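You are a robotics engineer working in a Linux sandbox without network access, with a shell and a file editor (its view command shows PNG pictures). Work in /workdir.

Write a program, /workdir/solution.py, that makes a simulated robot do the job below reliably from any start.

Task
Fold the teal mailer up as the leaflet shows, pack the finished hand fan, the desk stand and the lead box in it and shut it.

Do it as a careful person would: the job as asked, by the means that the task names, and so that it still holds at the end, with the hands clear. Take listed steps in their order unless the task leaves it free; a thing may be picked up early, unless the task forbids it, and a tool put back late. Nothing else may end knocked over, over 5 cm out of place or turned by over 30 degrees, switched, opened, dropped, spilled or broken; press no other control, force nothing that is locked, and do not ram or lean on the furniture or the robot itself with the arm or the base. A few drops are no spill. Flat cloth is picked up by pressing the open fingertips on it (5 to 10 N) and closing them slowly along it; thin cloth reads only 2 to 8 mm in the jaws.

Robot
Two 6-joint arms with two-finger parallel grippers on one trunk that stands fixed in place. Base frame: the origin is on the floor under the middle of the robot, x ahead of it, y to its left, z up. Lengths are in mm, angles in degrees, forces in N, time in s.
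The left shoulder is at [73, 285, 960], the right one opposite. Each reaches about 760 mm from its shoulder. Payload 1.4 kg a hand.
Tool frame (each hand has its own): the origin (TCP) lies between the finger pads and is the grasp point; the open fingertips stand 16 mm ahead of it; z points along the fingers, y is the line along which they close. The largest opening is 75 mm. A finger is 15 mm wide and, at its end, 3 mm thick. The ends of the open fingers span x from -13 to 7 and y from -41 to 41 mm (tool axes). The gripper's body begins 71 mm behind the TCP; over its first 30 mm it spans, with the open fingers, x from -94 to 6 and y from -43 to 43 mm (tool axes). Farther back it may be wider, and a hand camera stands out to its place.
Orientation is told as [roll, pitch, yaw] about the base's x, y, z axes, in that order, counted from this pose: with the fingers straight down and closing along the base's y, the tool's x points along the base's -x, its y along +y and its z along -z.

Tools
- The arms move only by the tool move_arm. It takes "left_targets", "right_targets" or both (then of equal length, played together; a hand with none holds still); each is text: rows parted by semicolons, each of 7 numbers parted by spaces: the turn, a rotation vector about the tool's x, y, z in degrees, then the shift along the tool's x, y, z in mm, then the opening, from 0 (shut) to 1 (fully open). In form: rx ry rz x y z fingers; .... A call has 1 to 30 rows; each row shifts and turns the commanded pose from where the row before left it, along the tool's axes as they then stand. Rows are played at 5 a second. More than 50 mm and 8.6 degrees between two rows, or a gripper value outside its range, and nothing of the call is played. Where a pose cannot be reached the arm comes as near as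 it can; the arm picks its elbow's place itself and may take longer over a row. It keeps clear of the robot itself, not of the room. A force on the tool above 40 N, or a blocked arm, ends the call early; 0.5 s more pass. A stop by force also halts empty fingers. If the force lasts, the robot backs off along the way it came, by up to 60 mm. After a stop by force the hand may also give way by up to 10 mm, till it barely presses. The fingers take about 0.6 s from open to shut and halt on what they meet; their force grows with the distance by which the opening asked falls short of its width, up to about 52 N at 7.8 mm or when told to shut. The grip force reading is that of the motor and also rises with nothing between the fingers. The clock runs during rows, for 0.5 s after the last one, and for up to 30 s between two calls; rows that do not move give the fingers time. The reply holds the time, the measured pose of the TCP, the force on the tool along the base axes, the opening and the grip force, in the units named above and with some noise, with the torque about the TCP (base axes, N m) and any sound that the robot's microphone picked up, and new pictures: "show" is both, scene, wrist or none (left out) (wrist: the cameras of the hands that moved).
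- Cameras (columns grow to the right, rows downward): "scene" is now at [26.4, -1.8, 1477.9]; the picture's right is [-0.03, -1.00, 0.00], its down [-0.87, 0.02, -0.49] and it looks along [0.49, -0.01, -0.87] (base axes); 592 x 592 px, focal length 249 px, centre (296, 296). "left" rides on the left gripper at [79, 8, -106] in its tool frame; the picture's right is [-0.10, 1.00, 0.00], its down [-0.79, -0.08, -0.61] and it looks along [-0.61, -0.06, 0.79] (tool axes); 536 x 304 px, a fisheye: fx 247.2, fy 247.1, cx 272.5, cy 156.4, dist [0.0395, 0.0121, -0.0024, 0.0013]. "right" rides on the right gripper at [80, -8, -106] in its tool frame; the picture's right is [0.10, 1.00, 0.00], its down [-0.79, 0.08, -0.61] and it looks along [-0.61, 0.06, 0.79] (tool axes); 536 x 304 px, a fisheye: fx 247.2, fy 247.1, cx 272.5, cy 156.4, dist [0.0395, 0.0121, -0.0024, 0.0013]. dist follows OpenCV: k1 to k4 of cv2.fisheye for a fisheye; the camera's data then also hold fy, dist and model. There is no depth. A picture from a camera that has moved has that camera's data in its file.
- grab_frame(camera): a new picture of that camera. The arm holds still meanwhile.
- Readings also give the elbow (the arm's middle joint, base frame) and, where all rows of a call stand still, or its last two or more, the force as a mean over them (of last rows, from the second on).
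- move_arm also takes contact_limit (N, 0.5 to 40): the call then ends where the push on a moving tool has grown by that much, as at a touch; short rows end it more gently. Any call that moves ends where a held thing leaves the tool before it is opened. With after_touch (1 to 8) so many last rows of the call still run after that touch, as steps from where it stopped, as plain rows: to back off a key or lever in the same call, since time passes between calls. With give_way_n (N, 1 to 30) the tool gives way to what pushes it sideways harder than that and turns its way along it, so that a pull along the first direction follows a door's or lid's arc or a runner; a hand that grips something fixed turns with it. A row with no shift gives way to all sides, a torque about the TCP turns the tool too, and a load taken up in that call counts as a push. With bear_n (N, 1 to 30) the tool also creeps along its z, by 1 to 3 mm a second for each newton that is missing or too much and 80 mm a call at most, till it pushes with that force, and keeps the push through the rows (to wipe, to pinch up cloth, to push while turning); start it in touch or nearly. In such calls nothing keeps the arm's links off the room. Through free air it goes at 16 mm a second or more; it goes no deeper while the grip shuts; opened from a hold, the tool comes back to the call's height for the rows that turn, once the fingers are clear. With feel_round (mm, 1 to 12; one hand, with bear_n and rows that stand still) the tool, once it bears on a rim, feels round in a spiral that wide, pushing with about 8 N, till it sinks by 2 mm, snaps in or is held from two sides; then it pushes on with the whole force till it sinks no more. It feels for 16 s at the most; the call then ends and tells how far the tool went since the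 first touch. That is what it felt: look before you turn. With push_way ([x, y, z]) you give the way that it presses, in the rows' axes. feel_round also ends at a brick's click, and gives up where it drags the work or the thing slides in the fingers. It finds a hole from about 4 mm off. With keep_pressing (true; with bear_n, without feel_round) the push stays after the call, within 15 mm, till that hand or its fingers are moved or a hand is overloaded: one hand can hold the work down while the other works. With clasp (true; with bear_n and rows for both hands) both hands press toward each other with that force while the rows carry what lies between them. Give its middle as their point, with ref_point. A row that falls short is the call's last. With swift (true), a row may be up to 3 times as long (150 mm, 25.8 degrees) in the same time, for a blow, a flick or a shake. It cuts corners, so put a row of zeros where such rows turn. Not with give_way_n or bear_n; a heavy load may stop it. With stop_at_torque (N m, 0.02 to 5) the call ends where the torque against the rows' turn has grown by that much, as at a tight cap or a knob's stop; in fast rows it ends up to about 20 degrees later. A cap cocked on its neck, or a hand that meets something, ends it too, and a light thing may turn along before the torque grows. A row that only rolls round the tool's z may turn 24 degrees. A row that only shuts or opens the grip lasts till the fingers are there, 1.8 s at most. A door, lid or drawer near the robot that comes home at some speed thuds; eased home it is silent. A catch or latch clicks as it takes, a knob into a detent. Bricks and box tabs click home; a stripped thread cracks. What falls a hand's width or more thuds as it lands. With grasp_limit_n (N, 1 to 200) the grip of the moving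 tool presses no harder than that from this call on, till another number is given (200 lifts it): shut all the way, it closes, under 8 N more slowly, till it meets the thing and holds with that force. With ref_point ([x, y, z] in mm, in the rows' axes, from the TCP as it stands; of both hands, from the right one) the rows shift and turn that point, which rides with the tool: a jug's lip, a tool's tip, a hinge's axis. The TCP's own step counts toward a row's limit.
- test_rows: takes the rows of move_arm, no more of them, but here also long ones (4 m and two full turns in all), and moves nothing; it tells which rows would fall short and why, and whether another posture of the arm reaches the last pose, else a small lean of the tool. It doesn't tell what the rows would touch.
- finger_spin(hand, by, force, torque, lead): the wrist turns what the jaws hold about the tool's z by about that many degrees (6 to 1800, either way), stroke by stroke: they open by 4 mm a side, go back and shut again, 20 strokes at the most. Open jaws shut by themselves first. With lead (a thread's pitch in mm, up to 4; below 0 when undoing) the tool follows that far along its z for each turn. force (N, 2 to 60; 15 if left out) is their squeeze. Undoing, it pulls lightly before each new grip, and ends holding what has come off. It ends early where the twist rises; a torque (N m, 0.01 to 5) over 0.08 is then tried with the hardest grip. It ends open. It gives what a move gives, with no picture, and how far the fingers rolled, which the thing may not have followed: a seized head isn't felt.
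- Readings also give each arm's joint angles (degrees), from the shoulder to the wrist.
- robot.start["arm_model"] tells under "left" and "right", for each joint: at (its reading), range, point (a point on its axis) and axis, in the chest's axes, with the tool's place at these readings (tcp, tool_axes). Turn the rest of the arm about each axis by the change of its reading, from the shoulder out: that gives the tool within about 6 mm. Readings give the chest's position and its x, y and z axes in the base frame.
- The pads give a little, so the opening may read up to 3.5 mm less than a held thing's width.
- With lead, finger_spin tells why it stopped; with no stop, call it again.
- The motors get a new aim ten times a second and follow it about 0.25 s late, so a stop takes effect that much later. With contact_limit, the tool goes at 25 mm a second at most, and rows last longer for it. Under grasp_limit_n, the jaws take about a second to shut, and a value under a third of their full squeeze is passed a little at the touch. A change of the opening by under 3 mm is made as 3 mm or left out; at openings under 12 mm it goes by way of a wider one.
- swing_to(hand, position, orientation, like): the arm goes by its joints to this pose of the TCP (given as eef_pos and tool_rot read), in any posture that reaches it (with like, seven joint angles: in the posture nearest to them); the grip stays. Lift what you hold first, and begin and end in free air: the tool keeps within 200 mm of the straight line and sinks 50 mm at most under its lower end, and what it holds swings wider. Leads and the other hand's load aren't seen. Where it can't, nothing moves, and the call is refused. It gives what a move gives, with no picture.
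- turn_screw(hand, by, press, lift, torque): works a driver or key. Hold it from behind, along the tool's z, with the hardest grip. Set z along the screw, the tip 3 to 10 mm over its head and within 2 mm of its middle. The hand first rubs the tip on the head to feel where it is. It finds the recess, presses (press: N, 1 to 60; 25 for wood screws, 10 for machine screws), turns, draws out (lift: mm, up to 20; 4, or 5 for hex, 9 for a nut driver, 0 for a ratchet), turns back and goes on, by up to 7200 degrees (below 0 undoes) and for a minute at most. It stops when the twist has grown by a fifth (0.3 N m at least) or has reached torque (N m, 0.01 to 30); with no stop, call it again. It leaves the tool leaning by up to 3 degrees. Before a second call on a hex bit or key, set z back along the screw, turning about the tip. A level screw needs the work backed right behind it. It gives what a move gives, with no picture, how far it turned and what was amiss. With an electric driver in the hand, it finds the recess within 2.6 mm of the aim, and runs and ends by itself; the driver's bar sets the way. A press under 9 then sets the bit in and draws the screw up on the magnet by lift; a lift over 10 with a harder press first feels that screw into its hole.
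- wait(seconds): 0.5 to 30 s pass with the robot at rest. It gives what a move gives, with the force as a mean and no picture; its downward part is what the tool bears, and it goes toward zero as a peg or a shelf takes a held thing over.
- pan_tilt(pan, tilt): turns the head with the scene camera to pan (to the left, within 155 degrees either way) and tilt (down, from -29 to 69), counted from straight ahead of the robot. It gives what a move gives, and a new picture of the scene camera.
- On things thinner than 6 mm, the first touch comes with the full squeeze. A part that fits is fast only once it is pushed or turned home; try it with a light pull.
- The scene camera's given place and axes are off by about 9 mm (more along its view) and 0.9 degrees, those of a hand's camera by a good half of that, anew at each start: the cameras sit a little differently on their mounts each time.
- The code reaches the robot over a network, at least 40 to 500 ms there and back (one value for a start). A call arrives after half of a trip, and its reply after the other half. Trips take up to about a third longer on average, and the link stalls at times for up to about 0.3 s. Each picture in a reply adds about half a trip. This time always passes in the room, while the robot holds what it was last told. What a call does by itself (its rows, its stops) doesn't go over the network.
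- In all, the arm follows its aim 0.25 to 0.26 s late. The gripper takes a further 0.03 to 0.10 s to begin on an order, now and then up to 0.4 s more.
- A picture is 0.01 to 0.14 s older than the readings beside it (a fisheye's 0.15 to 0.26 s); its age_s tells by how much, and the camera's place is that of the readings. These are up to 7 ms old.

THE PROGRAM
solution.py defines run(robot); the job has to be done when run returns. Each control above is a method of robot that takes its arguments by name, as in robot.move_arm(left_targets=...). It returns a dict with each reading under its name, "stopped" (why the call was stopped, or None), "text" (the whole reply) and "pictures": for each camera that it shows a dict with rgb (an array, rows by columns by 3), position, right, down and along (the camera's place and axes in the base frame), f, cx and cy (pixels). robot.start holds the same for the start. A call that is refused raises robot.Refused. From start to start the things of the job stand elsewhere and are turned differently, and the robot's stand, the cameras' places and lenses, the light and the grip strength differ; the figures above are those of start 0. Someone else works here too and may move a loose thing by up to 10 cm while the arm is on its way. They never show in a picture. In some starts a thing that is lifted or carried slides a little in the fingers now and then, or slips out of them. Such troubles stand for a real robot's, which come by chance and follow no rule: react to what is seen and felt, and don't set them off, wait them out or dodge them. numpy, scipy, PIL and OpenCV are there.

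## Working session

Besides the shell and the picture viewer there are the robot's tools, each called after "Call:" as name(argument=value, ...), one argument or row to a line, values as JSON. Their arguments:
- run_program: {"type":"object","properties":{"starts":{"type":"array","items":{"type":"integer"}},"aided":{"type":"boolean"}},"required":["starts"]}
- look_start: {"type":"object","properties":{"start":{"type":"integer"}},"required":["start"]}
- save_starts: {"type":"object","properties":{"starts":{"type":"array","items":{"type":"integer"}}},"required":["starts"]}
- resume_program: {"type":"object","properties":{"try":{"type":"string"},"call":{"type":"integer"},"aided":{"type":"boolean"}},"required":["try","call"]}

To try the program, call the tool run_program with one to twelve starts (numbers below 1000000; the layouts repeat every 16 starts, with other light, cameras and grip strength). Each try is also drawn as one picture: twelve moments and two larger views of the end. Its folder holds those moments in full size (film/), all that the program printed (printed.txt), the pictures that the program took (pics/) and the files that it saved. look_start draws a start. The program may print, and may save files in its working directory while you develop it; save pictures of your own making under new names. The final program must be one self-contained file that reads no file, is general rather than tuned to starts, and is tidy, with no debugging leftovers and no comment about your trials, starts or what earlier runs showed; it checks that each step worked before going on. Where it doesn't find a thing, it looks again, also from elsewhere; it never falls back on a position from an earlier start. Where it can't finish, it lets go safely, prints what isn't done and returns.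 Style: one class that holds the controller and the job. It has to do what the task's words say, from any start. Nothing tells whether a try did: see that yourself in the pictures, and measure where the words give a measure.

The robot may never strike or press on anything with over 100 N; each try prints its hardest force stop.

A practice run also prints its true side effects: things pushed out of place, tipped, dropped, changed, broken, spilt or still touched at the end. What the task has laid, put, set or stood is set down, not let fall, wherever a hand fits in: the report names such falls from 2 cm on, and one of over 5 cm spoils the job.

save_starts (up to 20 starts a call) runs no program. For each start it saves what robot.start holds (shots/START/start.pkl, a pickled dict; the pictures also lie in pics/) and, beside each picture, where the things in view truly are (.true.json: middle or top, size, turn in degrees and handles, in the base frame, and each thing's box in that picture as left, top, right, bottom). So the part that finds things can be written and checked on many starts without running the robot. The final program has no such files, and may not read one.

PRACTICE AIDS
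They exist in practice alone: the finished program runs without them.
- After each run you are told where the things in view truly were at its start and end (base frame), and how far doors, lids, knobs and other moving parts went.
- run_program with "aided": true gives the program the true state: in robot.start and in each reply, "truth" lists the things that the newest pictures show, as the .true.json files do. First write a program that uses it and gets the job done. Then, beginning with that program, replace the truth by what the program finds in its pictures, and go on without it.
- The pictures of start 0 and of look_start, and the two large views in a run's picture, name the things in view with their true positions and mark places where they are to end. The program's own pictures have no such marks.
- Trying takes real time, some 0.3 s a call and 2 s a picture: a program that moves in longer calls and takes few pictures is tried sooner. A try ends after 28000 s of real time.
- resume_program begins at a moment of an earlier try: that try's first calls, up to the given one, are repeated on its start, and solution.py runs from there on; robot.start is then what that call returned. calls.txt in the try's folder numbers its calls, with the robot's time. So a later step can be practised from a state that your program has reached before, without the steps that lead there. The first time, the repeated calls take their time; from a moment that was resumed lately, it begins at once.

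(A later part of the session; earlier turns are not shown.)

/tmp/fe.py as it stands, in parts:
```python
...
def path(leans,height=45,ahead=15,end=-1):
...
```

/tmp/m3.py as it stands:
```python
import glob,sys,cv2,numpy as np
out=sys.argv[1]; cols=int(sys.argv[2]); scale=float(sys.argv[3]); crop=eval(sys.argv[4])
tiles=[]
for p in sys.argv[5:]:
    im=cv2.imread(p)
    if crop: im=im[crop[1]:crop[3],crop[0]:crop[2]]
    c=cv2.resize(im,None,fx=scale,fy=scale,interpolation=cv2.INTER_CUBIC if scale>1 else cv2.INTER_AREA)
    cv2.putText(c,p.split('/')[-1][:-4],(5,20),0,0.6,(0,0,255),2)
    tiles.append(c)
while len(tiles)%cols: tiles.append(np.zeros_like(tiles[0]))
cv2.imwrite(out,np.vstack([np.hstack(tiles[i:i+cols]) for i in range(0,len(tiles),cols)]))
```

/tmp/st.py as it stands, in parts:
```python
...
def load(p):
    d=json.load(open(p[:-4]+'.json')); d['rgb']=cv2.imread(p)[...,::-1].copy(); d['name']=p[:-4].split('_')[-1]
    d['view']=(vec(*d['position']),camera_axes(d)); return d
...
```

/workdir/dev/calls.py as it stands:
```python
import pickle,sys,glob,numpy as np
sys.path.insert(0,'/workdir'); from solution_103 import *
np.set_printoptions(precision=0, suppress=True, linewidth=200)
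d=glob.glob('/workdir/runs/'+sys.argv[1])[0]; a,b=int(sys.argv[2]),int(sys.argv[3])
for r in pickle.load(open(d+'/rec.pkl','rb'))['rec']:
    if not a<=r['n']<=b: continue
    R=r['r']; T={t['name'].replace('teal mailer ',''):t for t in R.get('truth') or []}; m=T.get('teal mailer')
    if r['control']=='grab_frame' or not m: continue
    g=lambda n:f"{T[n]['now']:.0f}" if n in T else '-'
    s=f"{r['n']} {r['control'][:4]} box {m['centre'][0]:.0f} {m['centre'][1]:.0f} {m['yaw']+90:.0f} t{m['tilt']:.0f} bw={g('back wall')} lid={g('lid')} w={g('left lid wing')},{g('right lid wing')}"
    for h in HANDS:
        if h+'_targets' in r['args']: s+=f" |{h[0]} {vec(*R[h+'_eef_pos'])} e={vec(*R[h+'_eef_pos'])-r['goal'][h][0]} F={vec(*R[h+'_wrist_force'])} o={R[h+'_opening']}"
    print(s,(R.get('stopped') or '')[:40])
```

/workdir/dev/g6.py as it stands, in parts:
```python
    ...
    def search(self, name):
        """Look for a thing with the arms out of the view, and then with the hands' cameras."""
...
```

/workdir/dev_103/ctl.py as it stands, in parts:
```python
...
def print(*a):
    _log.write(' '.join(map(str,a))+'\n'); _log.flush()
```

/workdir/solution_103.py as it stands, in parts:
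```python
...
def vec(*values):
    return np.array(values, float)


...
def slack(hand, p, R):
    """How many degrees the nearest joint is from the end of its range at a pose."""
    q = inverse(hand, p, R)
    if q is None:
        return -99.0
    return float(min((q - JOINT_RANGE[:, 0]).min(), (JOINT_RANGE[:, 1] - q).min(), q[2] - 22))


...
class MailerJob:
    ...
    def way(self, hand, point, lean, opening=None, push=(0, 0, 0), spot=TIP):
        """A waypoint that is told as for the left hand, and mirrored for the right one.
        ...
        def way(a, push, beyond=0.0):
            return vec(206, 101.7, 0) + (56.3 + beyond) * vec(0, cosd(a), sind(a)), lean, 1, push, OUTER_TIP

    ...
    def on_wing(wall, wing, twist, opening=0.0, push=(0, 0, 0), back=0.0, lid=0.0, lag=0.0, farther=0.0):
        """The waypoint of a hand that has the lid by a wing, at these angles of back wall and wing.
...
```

```bash
cd /workdir; for d in runs/099_* runs/100_* runs/089_*; do echo -n "$(basename $d) "; python3 - $d <<'E'
import sys,re
L=open(sys.argv[1]+'/log.txt').read().split('\n')
out=[];pr=0;sc=0
for i,l in enumerate(L):
    if 'survey [' in l: out.append(re.sub(r'\s+',' ',l.split('survey')[1]).replace('740. ','').replace('.',''))
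    if 'pried' in l: pr+=1
    if 'scooped' in l:
        sc+=1
    if 'MARK back wall' in l: break
    if 'locate' in l and '| box' in l and (sc or 'pried' in ' '.join(L[i+1:i+3])):
        b=l.split('| box')[1].split(); m=re.search(r'back=(\d+)([+-]\d+)',l)
        out.append(f"{b[0]},{b[1]},{b[3]}"+(f"b{int(m[1])+int(m[2])}" if m else ''))
print(f'p{pr}s{sc}',' '.join(out[:9]))
E
done; python3 dev/calls.py 105_start224 122 187
```

```text
099_start44 p1s1  [385 -45 740] 7600 384,-45,0 386,-48,0 384,-44,1b14 377,-41,3b34 377,-41,3b33 372,-44,6b85
099_start49 p1s1  [385 56 740] 7640 383,54,6 391,66,6 391,64,5b19 383,62,3b33 383,62,3b32 375,62,0b83
099_start50 p1s1  [385 -45 740] 6600 331,-43,1 330,-47,1 327,-45,2b18 319,-43,5b34 319,-42,5 374,-44,-1 375,-42,-1b32 369,-40,1b85
099_start51 p1s1  [385 56 740] 7120 382,56,-1 381,60,0 379,56,-1b15 372,54,-4b35 372,54,-4b35 366,57,-6b85
099_start52 p1s1  [385 45 740] 7120 375,45,2 374,47,1 371,43,0b16 362,41,-3b33 362,41,-3b32 356,45,-6b85
099_start53 p1s1  [385 45 740] 7600 384,43,4 385,48,5 384,44,4b14 376,40,1b30 376,40,1b31 369,42,-2b86
099_start54 p1s1  [385 -45 740] 6560 330,-46,-3 329,-53,-3 327,-51,-2b19 317,-48,1b34 317,-48,1 379,-44,-2 380,-42,-2b30 372,-41,1b84
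099_start55 p1s1  [385 45 740] 7640 385,45,0 386,49,0 385,46,-1b17 377,43,-3b34 377,43,-3b33 372,45,-5b92
099_start56 p1s1  [385 52 740] 7080 369,55,0 371,60,0 369,56,-1b17 361,53,-3b35 361,53,-3b34 359,55,-5b93
099_start57 p1s1  [385 52 740] 7160 381,53,8 383,70,8 388,68,9b17 378,62,5b34 378,62,5b31 364,62,0b80
099_start58 p1s1  [385 100 740] 7600 385,100,-1 395,116,-1 395,115,-1b18 387,113,-4b34 387,113,-4b33 387,114,-5b102
099_start59 p1s1  [385 45 740] 7080 381,43,5 382,47,5 382,44,5b17 374,40,2b35 374,40,2b33 365,43,-2b82
100_start51 p1s1  [385 56 740] 7080 380,55,0 376,60,0 374,57,-1b17 365,54,-4b36 366,54,-4b35 358,59,-8b85
100_start57 p1s1  [385 52 740] 7160 381,53,7 384,68,7 387,66,7b17 379,61,4b33 379,61,4b31 365,61,-1b82
100_start60 p1s1  [385 -45 740] 7640 385,-45,1 385,-49,0 383,-45,1b16 375,-42,4b34 375,-42,4b34 364,-46,8b79
100_start61 p1s1  [385 100 740] 7080 374,109,6 379,117,7 382,116,8b18 377,111,6b34 377,111,6b34 372,110,4b87
100_start62 p1s1  [385 -45 740] 6600 331,-44,1 331,-50,0 330,-48,0b16 320,-46,4b32 320,-46,4 370,-43,-2 371,-41,-2b29 358,-40,2b82
100_start63 p1s1  [385 -45 740] 7080 379,-49,-2 390,-66,-3 396,-66,-5b15 387,-61,-2b32 387,-61,-2b31 373,-63,3b79
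100_start64 p1s1  [385 -45 740] 8120 392,-53,-2 400,-69,-3 404,-69,-4b22 398,-65,-2b36 398,-65,-2b35 385,-65,3b81
100_start65 p1s1  [385 56 740] 7640 384,53,6 391,72,7 395,72,8b16 386,67,5b31 386,67,5b31 376,67,2b81
100_start66 p1s1  [385 -45 740] 6600 333,-43,1 333,-45,1 330,-42,2b18 323,-40,5b34 323,-40,5 375,-44,-1 376,-42,-1b31 370,-40,2b84
100_start67 p1s1  [385 56 740] 7080 380,55,0 382,59,0 381,56,-1b17 372,53,-3b34 372,53,-3b34 371,57,-5b102
100_start68 p1s1  [385 45 740] 7080 370,45,1 370,47,1 367,44,0b17 359,42,-3b32 358,41,-3 376,44,1 377,43,1b29 369,43,-2b83
100_start69 p1s1  [385 45 740] 7600 384,42,5 386,46,5 385,42,4b16 377,39,1b31 377,39,1b30 369,41,-2b83
089_start23 p1s1  [385 45 740] 7600 389,44,-1 388,50,-1 388,47,-1b16 381,45,-4b34 381,45,-4b33 373,47,-7b99
089_start29 p1s1  [385 100 740] 7120 378,106,5 377,117,9 382,115,10b15 376,108,8b34 376,108,8b32 368,110,5b83
089_start30 p1s1  [385 -45 740] 6640 335,-46,0 336,-49,0 333,-46,1b18 325,-44,4b33 325,-44,4 373,-45,-1 374,-45,-1b31 362,-46,4b80
089_start31 p1s1  [385 -45 740] 7080 378,-49,-1 382,-56,-3 385,-54,-4b18 381,-50,-2b33 381,-50,-2b33 372,-51,1b82
089_start32 p1s1  [385 -45 740] 8120 392,-53,-2 405,-72,-4 417,-71,-7b20 413,-66,-5b31 413,-66,-5b30 389,-63,3b69 376,-61,8b76
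089_start33 p1s1  [385 52 740] 7600 384,49,6 394,62,6 397,61,6b18 391,57,4b32 391,57,4b31 381,59,1b81
089_start34 p1s1  [385 -45 740] 6640 336,-43,1 336,-47,1 335,-44,1b18 326,-42,4b33 326,-42,4 374,-43,-1 375,-42,-1b30 367,-42,3b83
089_start35 p1s1  [385 56 740] 7120 382,55,-1 383,60,0 382,56,-1b16 375,54,-3b34 375,54,-3b33 369,60,-7b84
089_start36 p1s1  [385 45 740] 7080 370,45,1 369,50,2 368,46,1b13 357,44,-3b29 357,44,-3 375,46,1 376,45,1b26 342,50,-12b46
089_start37 p1s1  [385 45 740] 7560 384,41,5 382,49,6 382,46,6b16 373,43,2b30 373,43,2b29 360,44,-2b79
089_start38 p1s1  [385 -45 740] 6600 331,-43,-2 327,-43,-3 324,-39,-2b18 315,-36,2b31 315,-36,2 384,-42,-3 385,-40,-2b28 378,-38,0b83
089_start40 p1s1  [385 52 740] 7040 366,55,-1 367,60,0 366,56,-1b17 359,55,-3b34 359,55,-3 374,52,0 374,52,0b31 368,54,-2b85
122 move box 394 -56 -2 t0 bw=-0 lid=0 w=0,0 |l [605.  77. 788.] e=[ 9.  4. -5.] F=[ 0. -0.  1.] o=75.0 
123 move box 394 -56 -2 t0 bw=-0 lid=0 w=0,0 |l [598.  79. 762.] e=[  1.   6. -14.] F=[-4.  1.  6.] o=75.0 
124 move box 394 -56 -2 t0 bw=-0 lid=0 w=0,0 |l [596.  79. 761.] e=[-1.  6. -4.] F=[-6.  3.  8.] o=75.0 
125 move box 394 -56 -2 t0 bw=-0 lid=0 w=0,0 |l [594.  62. 762.] e=[-3. -4. -3.] F=[-2. 10.  6.] o=75.0 
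126 move box 394 -58 -1 t0 bw=-0 lid=0 w=1,0 |l [585.   9. 820.] e=[-11. -51.  30.] F=[-6.  2.  0.] o=75.0 
127 wait box 394 -58 -1 t0 bw=-0 lid=0 w=1,0 
128 move box 394 -58 -1 t0 bw=-0 lid=0 w=1,0 |l [606.  75. 782.] e=[10. -1. -6.] F=[ 4. -1. -0.] o=75.0 
129 move box 394 -58 -1 t0 bw=-0 lid=0 w=1,0 |l [604.  79. 818.] e=[ 8.  2. -6.] F=[ 4. -0.  0.] o=75.0 
130 move box 394 -58 -1 t0 bw=-0 lid=0 w=1,0 |l [605.  99. 793.] e=[7. 3. 6.] F=[-4.  1. -1.] o=30.3 
131 move box 394 -58 -1 t0 bw=-0 lid=0 w=1,0 |l [597. 102. 746.] e=[ -0.   6. -24.] F=[2. 1. 0.] o=30.3 
132 move box 394 -58 -1 t0 bw=-0 lid=0 w=1,0 |l [612.  98. 755.] e=[14.  2. -4.] F=[-6.  2.  6.] o=30.3 
133 move box 394 -58 -1 t0 bw=-0 lid=0 w=1,0 |l [610.  82. 768.] e=[12. -2.  9.] F=[-4.  6.  6.] o=30.6 
134 move box 394 -58 -1 t0 bw=-0 lid=0 w=0,0 |l [600.  53. 795.] e=[ 4. -7.  4.] F=[-6.  2.  0.] o=30.3 
135 move box 394 -58 -1 t0 bw=-0 lid=0 w=0,0 |l [595.  69. 761.] e=[ -2.   8. -15.] F=[-5.  2. -0.] o=15.3 
136 move box 394 -58 -1 t0 bw=-0 lid=0 w=0,0 |l [603.  66. 765.] e=[  6.   4. -11.] F=[ 3. -1.  0.] o=0.0 
137 move box 394 -58 -1 t0 bw=-0 lid=0 w=0,0 |l [594.  85. 797.] e=[ 10.   3. -10.] F=[ 4. -1. -1.] o=30.0 
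139 move box 394 -58 -1 t0 bw=-0 lid=0 w=0,0 |l [590.  80. 829.] e=[ 2.  3. -6.] F=[ 2. -1. -1.] o=75.0 
140 move box 394 -58 -1 t0 bw=-0 lid=0 w=0,0 |l [597. 100. 770.] e=[  0.   5. -17.] F=[-3.  1.  0.] o=30.3 
141 move box 394 -58 -1 t0 bw=-0 lid=0 w=0,0 |l [597. 100. 758.] e=[  0.   5. -12.] F=[1. 0. 6.] o=30.3 
142 move box 394 -58 -1 t0 bw=-0 lid=0 w=0,0 |l [594. 100. 756.] e=[-2.  5. -2.] F=[-3.  2.  9.] o=30.3 
143 move box 394 -58 -1 t0 bw=-0 lid=0 w=0,0 |l [586.  88. 738.] e=[-10.   4. -20.] F=[2. 5. 3.] o=30.6 
144 move box 393 -59 -1 t0 bw=-0 lid=0 w=0,0 |l [596.  53. 787.] e=[ 0. -7. -4.] F=[ 3. -1. -1.] o=30.3 
145 move box 393 -59 -1 t0 bw=-0 lid=0 w=-0,0 |l [596.  67. 763.] e=[ -0.   6. -12.] F=[-6.  2.  0.] o=15.3 
146 move box 393 -59 -1 t0 bw=-0 lid=0 w=0,0 |l [599.  64. 765.] e=[  3.   2. -10.] F=[ 1.  1. -1.] o=0.0 
147 move box 393 -59 -1 t0 bw=-0 lid=0 w=0,0 |l [593.  84. 797.] e=[ 10.   3. -10.] F=[ 4. -1. -0.] o=30.0 
149 move box 393 -59 -1 t0 bw=-0 lid=0 w=0,0 |l [585.  79. 824.] e=[ -1.   2. -11.] F=[ 1. -1. -2.] o=74.4 
150 move box 393 -59 -1 t0 bw=-0 lid=0 w=0,0 |l [609.  74. 792.] e=[14.  1. -1.] F=[1. 0. 1.] o=74.4 
151 move box 393 -59 -1 t0 bw=-0 lid=0 w=0,0 |l [598.  74. 766.] e=[  3.   1. -10.] F=[-1.  1.  5.] o=74.4 
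152 move box 393 -59 -1 t0 bw=-0 lid=0 w=0,0 |l [595.  75. 762.] e=[ 0.  2. -3.] F=[-7.  2.  8.] o=74.4 
153 move box 393 -59 -1 t0 bw=-0 lid=0 w=-0,0 |l [593.  61. 762.] e=[-2. -4. -3.] F=[-3. 11.  5.] o=75.0 
154 move box 393 -59 -1 t0 bw=-0 lid=0 w=5,0 |l [573.  11. 782.] e=[-22. -48.  -8.] F=[ 1. -0. -0.] o=74.4 
155 wait box 393 -59 -1 t0 bw=-0 lid=0 w=5,0 
156 move box 393 -59 -1 t0 bw=-0 lid=0 w=5,0 |l [603.  75. 786.] e=[ 8. -0. -1.] F=[-3.  1. -1.] o=74.4 
157 move box 394 -59 -1 t0 bw=-0 lid=0 w=5,0 |l [591.  86. 800.] e=[ -4.   9. -24.] F=[-4.  0.  0.] o=74.4 
158 move box 394 -59 -1 t0 bw=-0 lid=0 w=5,0 |l [597. 102. 792.] e=[2. 6. 5.] F=[-0.  0.  1.] o=30.3 
159 move box 394 -59 -1 t0 bw=-0 lid=0 w=5,0 |l [598.  98. 772.] e=[2. 3. 2.] F=[-8.  3.  7.] o=30.3 
160 move box 394 -59 -1 t0 bw=-0 lid=0 w=5,0 |l [585. 102. 756.] e=[-11.   7.  -2.] F=[-9.  4. 10.] o=30.3 
161 move box 394 -59 -1 t0 bw=-0 lid=0 w=4,0 |l [595.  83. 755.] e=[-1. -1. -3.] F=[3. 4. 8.] o=30.6 
162 move box 395 -58 -1 t0 bw=-0 lid=0 w=30,0 |l [580.  77. 767.] e=[-15.  18. -24.] F=[-2.  3. -0.] o=30.6 
163 move box 395 -58 -1 t0 bw=-0 lid=0 w=-0,0 |l [599.  68. 792.] e=[ 4.  7. 17.] F=[-8.  5. 10.] o=14.4 
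164 move box 397 -57 -2 t0 bw=-0 lid=0 w=0,0 |l [583.  74. 758.] e=[-11.  12. -17.] F=[-5.  2.  1.] o=0.0 
165 move box 397 -57 -2 t0 bw=-0 lid=0 w=6,0 |l [596.  87. 802.] e=[14.  5. -5.] F=[ 6. -1.  1.] o=30.0 
167 move box 397 -57 -2 t0 bw=-0 lid=0 w=6,0 |l [600.  79. 827.] e=[ 7.  4. -8.] F=[ 4. -1.  0.] o=74.4 
168 move box 397 -57 -2 t0 bw=-0 lid=0 w=6,0 |l [604. 100. 771.] e=[  1.   7. -16.] F=[-1. -1.  1.] o=29.7 
169 move box 397 -57 -2 t0 bw=-0 lid=0 w=6,0 |l [600.  96. 756.] e=[ -3.   4. -14.] F=[-5.  1.  1.] o=29.7 
170 move box 397 -57 -2 t0 bw=-0 lid=0 w=6,0 |l [598.  97. 756.] e=[-4.  4. -3.] F=[-8.  3.  8.] o=29.7 
171 move box 397 -57 -2 t0 bw=-0 lid=0 w=6,0 |l [595.  82. 753.] e=[-7.  0. -6.] F=[2. 5. 7.] o=30.0 
172 move box 397 -57 -2 t0 bw=-0 lid=0 w=32,0 |l [592.  73. 770.] e=[ -9.  17. -21.] F=[-1.  4.  0.] o=30.0 
173 move box 397 -58 -2 t0 bw=-0 lid=0 w=10,0 |l [595.  85. 763.] e=[ -7.  26. -12.] F=[-8.  6.  4.] o=15.6 
174 move box 411 -44 -8 t0 bw=-0 lid=0 w=40,0 |l [614.  73. 778.] e=[13. 14.  3.] F=[-4.  6.  8.] o=3.3 
175 move box 415 -62 -8 t0 bw=0 lid=-0 w=50,0 |r [ 583. -182.  857.] e=[ 6. -2.  3.] F=[-0. -0. -0.] o=0.9 
176 move box 416 -63 -8 t0 bw=0 lid=-0 w=50,- |r [ 387. -268.  850.] e=[ 1. -0. -4.] F=[ 2. -0. -1.] o=0.9 
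178 move box 416 -63 -8 t0 bw=0 lid=-0 w=50,- |r [ 381. -232.  779.] e=[-8.  1. -6.] F=[-1. -0.  1.] o=0.9 
179 move box 416 -63 -8 t0 bw=0 lid=-0 w=50,- |r [ 387. -232.  764.] e=[-1.  0. -4.] F=[ 0. -1.  1.] o=0.9 
180 move box 416 -63 -8 t0 bw=0 lid=-0 w=51,- |r [ 386. -233.  756.] e=[-3. -1. -1.] F=[-5. -5. 14.] o=0.6 
181 move box 416 -63 -8 t0 bw=0 lid=-0 w=51,- |r [ 384. -234.  754.] e=[-4. -2. -3.] F=[-5. -6. 27.] o=0.3 
182 move box 416 -58 -7 t6 bw=38 lid=16 w=35,- |l [560.  66. 852.] e=[ 21.  11. -22.] F=[ 2.  0. -0.] o=2.1 
183 wait box 416 -58 -7 t7 bw=42 lid=15 w=33,- 
184 move box 431 -59 -12 t0 bw=- lid=5 w=30,- |l [600.  95. 827.] e=[ 11.   4. -11.] F=[ 4. -1. -2.] o=30.0 
185 move box 431 -59 -12 t0 bw=16 lid=- w=30,0 |l [570. 200. 914.] e=[ 6.  1. -2.] F=[ 4. -1.  1.] o=45.0 
187 move box 431 -59 -12 t0 bw=- lid=5 w=30,- |l [655.  85. 812.] e=[  9.   4. -13.] F=[1. 1. 0.] o=45.0 
```

```bash
cd /workdir; cat > /tmp/re.py <<'E'
import sys; sys.path.insert(0,'/workdir')
from solution_103 import *
j=MailerJob.__new__(MailerJob)
def sl(x,y,yaw,wall,wing,twist):
    j.origin,j.yaw=vec(x,y,740),yaw
    return min(slack('left',*j.way('left',*j.on_wing(wall,wing,twist,back=b))[:2]) for b in (0,60))
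for name,wall,wing,tw in (('take',0,58,-20),('2nd',19,30,2),('2nd t-5',19,30,-5),('3rd',33,20,21),('3rd low',22,20,21)):
    print(name)
    for yaw in (3,-3,-8,-12):
        print(' yaw',yaw,[round(sl(x,-60,yaw,wall,wing,tw)) for x in (345,365,385,400,415,430)])
E
python3 /tmp/re.py; python3 -c "
import pickle
L=pickle.load(open('dev/layouts.pkl','rb'))
print(type(L), str(L)[:1500])"
```

```text
<class 'dict'> {0: {'o': array([ 402., -107.]), 'yaw': 2.0, 'items': {'finished hand fan': ([641.0, 224.0, 762.0], [175.0, 70.0, 44.0], 95.0), 'desk stand': ([478.0, -407.0, 753.0], [68.0, 38.0, 26.0], -51.0), 'lead box': ([575.0, -397.0, 751.0], [75.0, 36.0, 22.0], 175.0)}}, 1: {'o': array([417.,  -3.]), 'yaw': 25.0, 'items': {'finished hand fan': ([507.0, 414.0, 762.0], [175.0, 70.0, 44.0], 165.0), 'desk stand': ([375.0, -258.0, 753.0], [68.0, 38.0, 26.0], -84.0), 'lead box': ([651.0, -118.0, 751.0], [75.0, 36.0, 22.0], 3.0)}}, 2: {'o': array([329.,  -9.]), 'yaw': 21.0, 'items': {'finished hand fan': ([342.0, 334.0, 762.0], [175.0, 70.0, 44.0], -59.0), 'desk stand': ([599.0, -308.0, 753.0], [68.0, 38.0, 26.0], -109.0), 'lead box': ([393.0, -351.0, 751.0], [75.0, 36.0, 22.0], -92.0)}}, 3: {'o': array([350.,  96.]), 'yaw': -28.0, 'items': {'finished hand fan': ([426.0, 397.0, 762.0], [175.0, 70.0, 44.0], -12.0), 'desk stand': ([368.0, -256.0, 753.0], [68.0, 38.0, 26.0], 163.0), 'lead box': ([623.0, -174.0, 751.0], [75.0, 36.0, 22.0], 146.0)}}, 4: {'o': array([324.,  43.]), 'yaw': -4.0, 'items': {'finished hand fan': ([546.0, 307.0, 762.0], [175.0, 70.0, 44.0], 34.0), 'desk stand': ([421.0, -282.0, 753.0], [68.0, 38.0, 26.0], 1.0), 'lead box': ([651.0, -131.0, 751.0], [75.0, 36.0, 22.0], -96.0)}}, 5: {'o': array([382.,  16.]), 'yaw': 6.0, 'items': {'finished hand fan': ([464.0,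 368.0, 762.0], [175.0, 70.0, 44.0], 22.0), 'desk stand': ([654.0, -219.0, 753.0], [68.0, 38.0, 26.0], -115.0), 'leaTraceback (most recent call last):
  File "/tmp/re.py", line 2, in <module>
    from solution_103 import *
  File "/workdir/solution_103.py", line 9, in <module>
    import re
  File "/tmp/re.py", line 3, in <module>
    j=MailerJob.__new__(MailerJob)
NameError: name 'MailerJob' is not defined
```

```bash
cd /workdir; rm -f /tmp/re.py; rm -rf /tmp/__pycache__; P=runs/104_start113/pics; ls $P | grep png | sed 's/.png//' | tr '\n' ' '; python3 /tmp/m3.py view/b.png 6 0.95 '(130,170,460,400)' $(ls $P/*_scene.png | sed -n 2,43p)
```

```text
000_left 000_right 000_scene 003_scene 005_left 009_left 013_left 016_left 020_left 024_left 028_left 031_left 035_left 040_right 044_right 047_right 051_right 055_right 059_right 062_right 066_right 070_right 073_scene 074_scene 077_left 081_left 090_left 097_left 101_right 105_right 111_right 118_right 121_right 125_right 134_right 141_right 144_scene 146_scene 155_scene 157_scene 166_scene 168_scene 194_scene 204_scene 215_scene 217_scene 232_scene 235_scene 241_scene 247_scene 262_scene 271_scene 322_scene 325_right 328_right 335_scene 337_right 346_scene 349_right 352_right 360_right 366_right 370_right 373_right 377_scene 379_right 387_scene 388_scene 393_scene 394_scene 397_left 400_left 404_scene 406_left 413_scene 415_left 422_scene 424_left 435_left 441_left 442_scene 443_scene 448_scene 449_scene 452_left 455_left 460_scene 462_left 470_scene 472_left 480_scene 482_left 493_left 499_left 500_scene 501_scene 506_scene 507_scene 510_left 513_left 520_scene 522_left 530_scene 532_left 540_scene 542_left 553_left 559_left 560_scene 561_scene 566_scene 567_scene 570_left 573_left 580_scene 582_left 589_scene 591_left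 600_scene 602_scene 608_scene 611_scene 620_scene 624_scene 637_scene 646_scene 647_scene 650_scene 678_scene 
```

View /workdir/view/b.png

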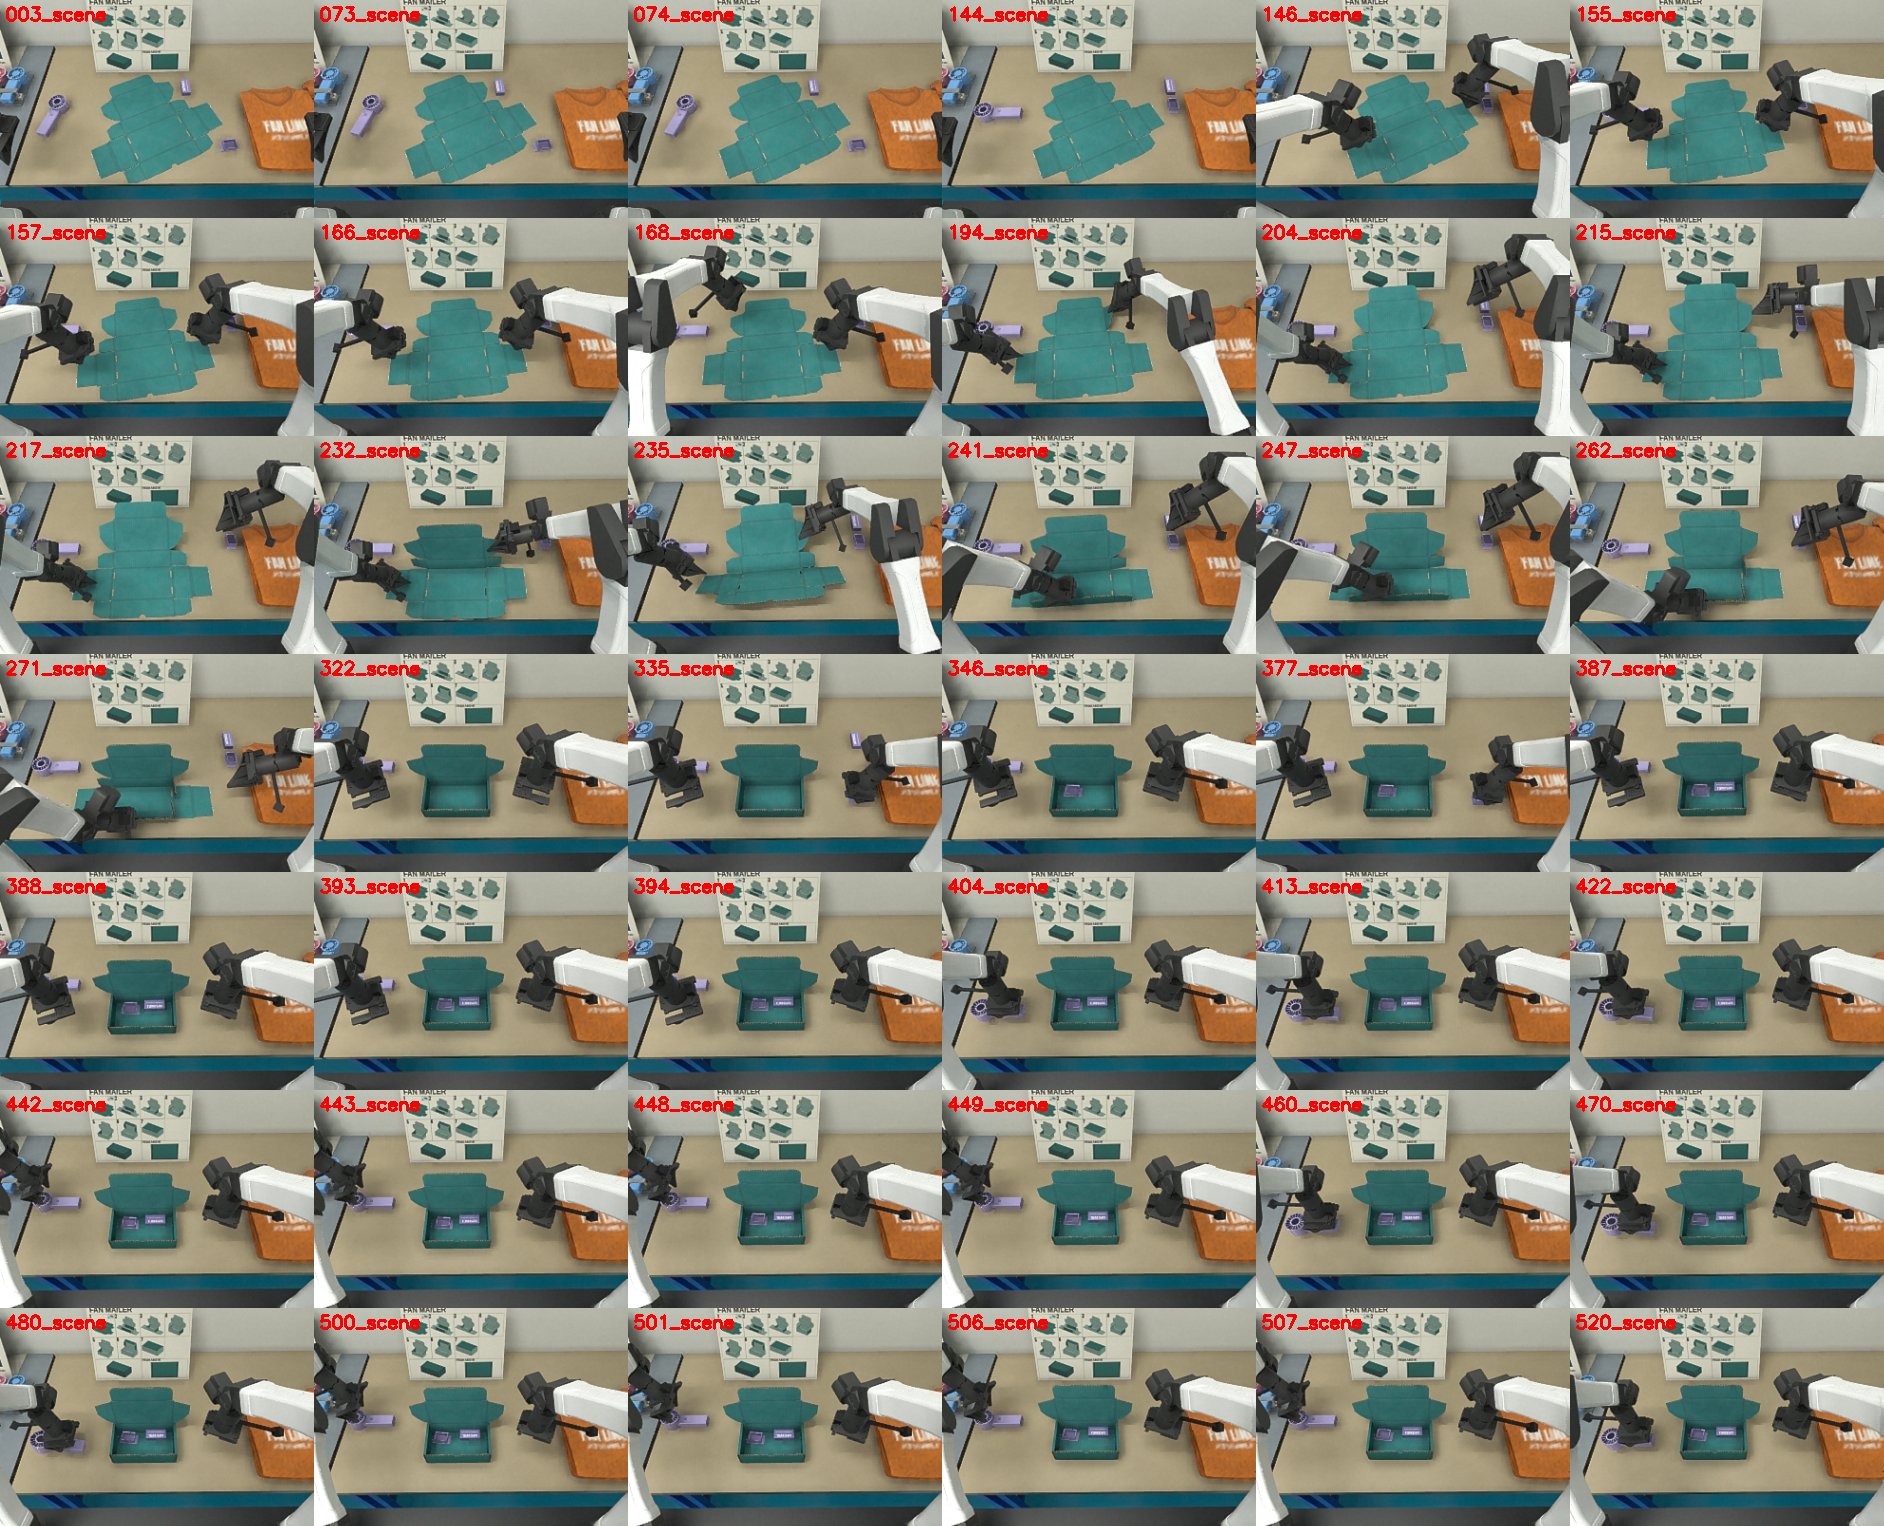

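```bash
cd /workdir; sed -n 1365,1412p solution.py; P=runs/104_start113/pics; python3 /tmp/m3.py view/b.png 4 0.85 None $P/{400,406,415,424,435,455,462,472,482,513,522,532,542,573,582,591}_left.png; grep -h "seat.*hand fan" runs/099_*/log.txt runs/100_*/log.txt | cut -c1-100 | awk '{$1=$1};1' | head -70
```

```text
    def lay(self, name, flip):
        """Lay the carried thing in the box: the fan along the front wall, the others along the back wall.

        The hand leans toward the robot on its way, to keep clear of the lid.
        """
        def way(x, y, z, tilt, opening=0.0, push=(0, 0, 0)):
            return self.carrying(self.to_base((x, y, z)), self.axes() @ turn(Y, -tilt) @ level, opening, push)

        hand, side, (x, y) = TAKER[name], SIDE[TAKER[name]], BERTH[name]
        level, opening = turn(Z, 180 * flip - 90 * side), (WIDTH[name] + (3 if name == FAN else 9)) / 75
        if name == FAN:
            over = [(-12, 235, 95, 13), (-10, y, 95, 13)]
            down = [(-12, y, 72, 10), (-18, y, 44, 5), (-20, y, 26, 3), (x, y, 13, 1)]
            rest, away = (x, y, 3, 0), [(x, y, 40, 4), (x, y, 100, 13)]
        else:
            over, down = [(-15, -190, 90, 15), (-10, y, 90, 28), (14, y, 60, 28)], [(x - 2, y, 26, 28)]
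            rest, away = (x, y, 12, 28), [(30, y, 40, 28), (-5, y, 100, 28)]
        start, axes = self.to_box(self.places[name][0]), self.places[name][1]
        height = 92 if abs(start[0]) < 64 and abs(start[1]) < 113 else 45
        out = [self.carrying(self.to_base((start[0], across, height)), axes)
               for across in (start[1], side * max(side * start[1], 300))]
        beside = -12, 300 * side, 45, 0
        if not self.bear(name, *out, way(*beside)):
            return
        for _ in range(3):
            self.locate()
            if self.look_at_seat(name) > 14:
                break
            if not self.bear(name, *[way(*point) for point in over]):
                return
            self.settle(hand)
            if not (self.bear(name, *[way(*point) for point in down], step=11)
                    and self.bear(name, way(*rest, push=-2 * Z), step=5)):
                return
            if self.pose(hand)[0][2] < way(*rest)[0][2] + 9:
                self.carried, self.places[name] = None, (self.to_base((x, y, 0)), self.axes() @ level)
                self.move(**{hand: [way(*rest, opening)] * 3 + [way(*point, opening) for point in away]}, step=16)
                self.go(hand, ((-40, 190, 120), (0, 18, 70)), ((-30, 280, 130), (0, 10, 70)), step=35)
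                return
            if not self.bear(name, *[way(*point) for point in (down[0], *over[::-1], beside)], step=20):
                return
        if height > 90:
            self.put_down(name, self.to_base((-12, 300 * side, 0)), self.axes() @ level)
        elif self.bear(name, out[-1]):
            self.put_down(name, *self.places[name])

    def corners(self, name):
        return self.to_box(np.vstack(self.thing(name)))
seat[348] hand fan [ -6.7 19.1 -15.6] q 0.3 0.16 d= [6.4 3. 9.1] tilt 9
seat[371] hand fan [ 7.9 0.2 -1.6] q 0.7 0.03 d= [ 0.1 -0.4 0.4] tilt 1
seat[74] hand fan [-3.4 1.4 -0.9] q 0.71 0.03 d= [-1.8 1.4 -0.4] tilt 1
seat[382] hand fan [ 1.8 -1.7 -0.7] q 0.64 0.05 d= [-2.7 0.1 1.5] tilt 1
seat[72] hand fan [ 0.9 -4.1 1.3] q 0.69 0.04 d= [-0.9 0. 2.2] tilt 2
seat[358] hand fan [ 3.2 -0.7 -0.2] q 0.71 0.03 d= [-1. -0.9 1.3] tilt 1
seat[74] hand fan [ 0.2 -4.3 2.3] q 0.67 0.05 d= [-1.2 -3. 2.9] tilt 3
seat[354] hand fan [ 2.9 -6.2 0.2] q 0.67 0.05 d= [-2.1 0.9 1.7] tilt 1
seat[75] hand fan [10. 3.1 -1.5] q 0.69 0.03 d= [-2.9 -1.5 0.2] tilt 1
seat[353] hand fan [ 0.5 -2.3 -2.4] q 0.64 0.05 d= [-1.9 -0.6 -1.1] tilt 1
seat[83] hand fan [ 3.2 -1.4 -0.1] q 0.57 0.02 d= [-3. 0.1 2.3] tilt 1
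seat[330] hand fan [0.5 0.1 0.8] q 0.63 0.03 d= [0.4 0.3 1.6] tilt 1
seat[74] hand fan [-1.3 -3.5 -0.3] q 0.67 0.03 d= [-0.6 1.6 1.4] tilt 3
seat[359] hand fan [ 1.8 -1.5 0.4] q 0.67 0.04 d= [-2.1 -0.8 2.7] tilt 1
seat[75] hand fan [3.3 0.6 0.8] q 0.78 0.04 d= [-8.2 -0.4 -1.7] tilt 3
seat[334] hand fan [ 0.6 -0.2 -0. ] q 0.65 0.03 d= [-0.5 -0.6 1.5] tilt 1
seat[75] hand fan [-5.8 -2.1 -0.3] q 0.82 0.02 d= [ 1.3 3.1 -0.9] tilt 2
seat[346] hand fan [ 3.8 -1.9 -0.2] q 0.66 0.02 d= [ 0.1 -1.1 2.1] tilt 1
seat[72] hand fan [ 1.2 -5.4 0.2] q 0.72 0.06 d= [ 1.6 -0.6 2.6] tilt 0
seat[394] hand fan [ 4.2 -2.9 -0.9] q 0.74 0.04 d= [-1.2 -1.1 1.8] tilt 0
seat[82] hand fan [-4.2 -1.1 0.5] q 0.68 0.01 d= [ 2. -1.7 -0.2] tilt 2
seat[365] hand fan [4.8 2. 0.6] q 0.67 0.02 d= [-2.6 -2.1 1.1] tilt 1
seat[322] hand fan [ 0.1 4.2 -0. ] q 0.84 0.04 d= [ 1.9 3.1 -2. ] tilt 4
seat[345] hand fan [ 7.4 2.2 -1.7] q 0.75 0.06 d= [-2.7 -0.7 0.8] tilt 1
seat[75] hand fan [ 3.2 -4.7 1.3] q 0.67 0.04 d= [-2.7 -2. 4.2] tilt 1
seat[356] hand fan [ 1.9 -3.5 2.2] q 0.68 0.02 d= [-0.4 0.8 1.6] tilt 4
seat[72] hand fan [ 3.6 -3.9 -0.8] q 0.72 0.04 d= [ 0.2 -0.4 2.7] tilt 1
seat[352] hand fan [ 0.8 -0.6 0.4] q 0.74 0.03 d= [ 0.1 -0.2 2.2] tilt 1
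seat[357] hand fan [ 6.4 -7.7 -2.2] q 0.58 0.02 d= [-7.2 1. 10.5] tilt 5
seat[380] hand fan [ 6.3 -1.4 -1. ] q 0.64 0.04 d= [-1.8 -0.9 0.7] tilt 1
seat[75] hand fan [ 5.9 -3.9 -0.1] q 0.68 0.04 d= [-1.2 -1.2 1.9] tilt 0
seat[327] hand fan [ 2. 0. -2.5] q 0.7 0.03 d= [ 1.4 -0.3 0.1] tilt 1
seat[75] hand fan [ 5.3 -1.4 -0.7] q 0.73 0.06 d= [-3.3 1.4 2.5] tilt 2
seat[350] hand fan [ 1.1 -1.1 -0.3] q 0.72 0.06 d= [-2.7 0.3 1.4] tilt 1
seat[74] hand fan [ 7.2 -0.2 -0.5] q 0.72 0.06 d= [-0.9 -0.7 0.9] tilt 1
seat[75] hand fan [-3. -0.7 4.7] q 0.7 0.04 d= [ 3.7 -0.2 0.5] tilt 3
seat[340] hand fan [ 1.4 0.9 -0.2] q 0.63 0.04 d= [-3.1 -2. -1.6] tilt 4
seat[75] hand fan [ 1. 2.7 -3.3] q 0.65 0.02 d= [-0.7 2.8 0.5] tilt 2
seat[396] hand fan [ 1.4 -0.3 -2.3] q 0.63 0.06 d= [-2.8 3.2 -1.4] tilt 2
seat[72] hand fan [-3.6 -5.2 4.1] q 0.67 0.07 d= [-1.7 -1.3 4.1] tilt 3
seat[366] hand fan [ 0. -4.4 -1. ] q 0.73 0.04 d= [ 0. -0.4 0.2] tilt 1
seat[72] hand fan [-4.9 -3.9 1.8] q 0.67 0.06 d= [-2.3 -2.1 3. ] tilt 3
seat[383] hand fan [ 0.5 -6.4 0.4] q 0.67 0.04 d= [-0.4 0.5 2.8] tilt 2
seat[75] hand fan [ 3.2 -0.3 -0.4] q 0.64 0.04 d= [-2. -0.8 0. ] tilt 2
seat[366] hand fan [2. 0.1 0.3] q 0.6 0.04 d= [ 0.8 -0.1 -0.8] tilt 2
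seat[87] hand fan [ 9.7 -0.3 -1.2] q 0.7 0.04 d= [-3. 0.4 1.5] tilt 1
seat[352] hand fan [ 2.3 0.5 -1.1] q 0.68 0.05 d= [-2.1 0.2 2.1] tilt 1
```

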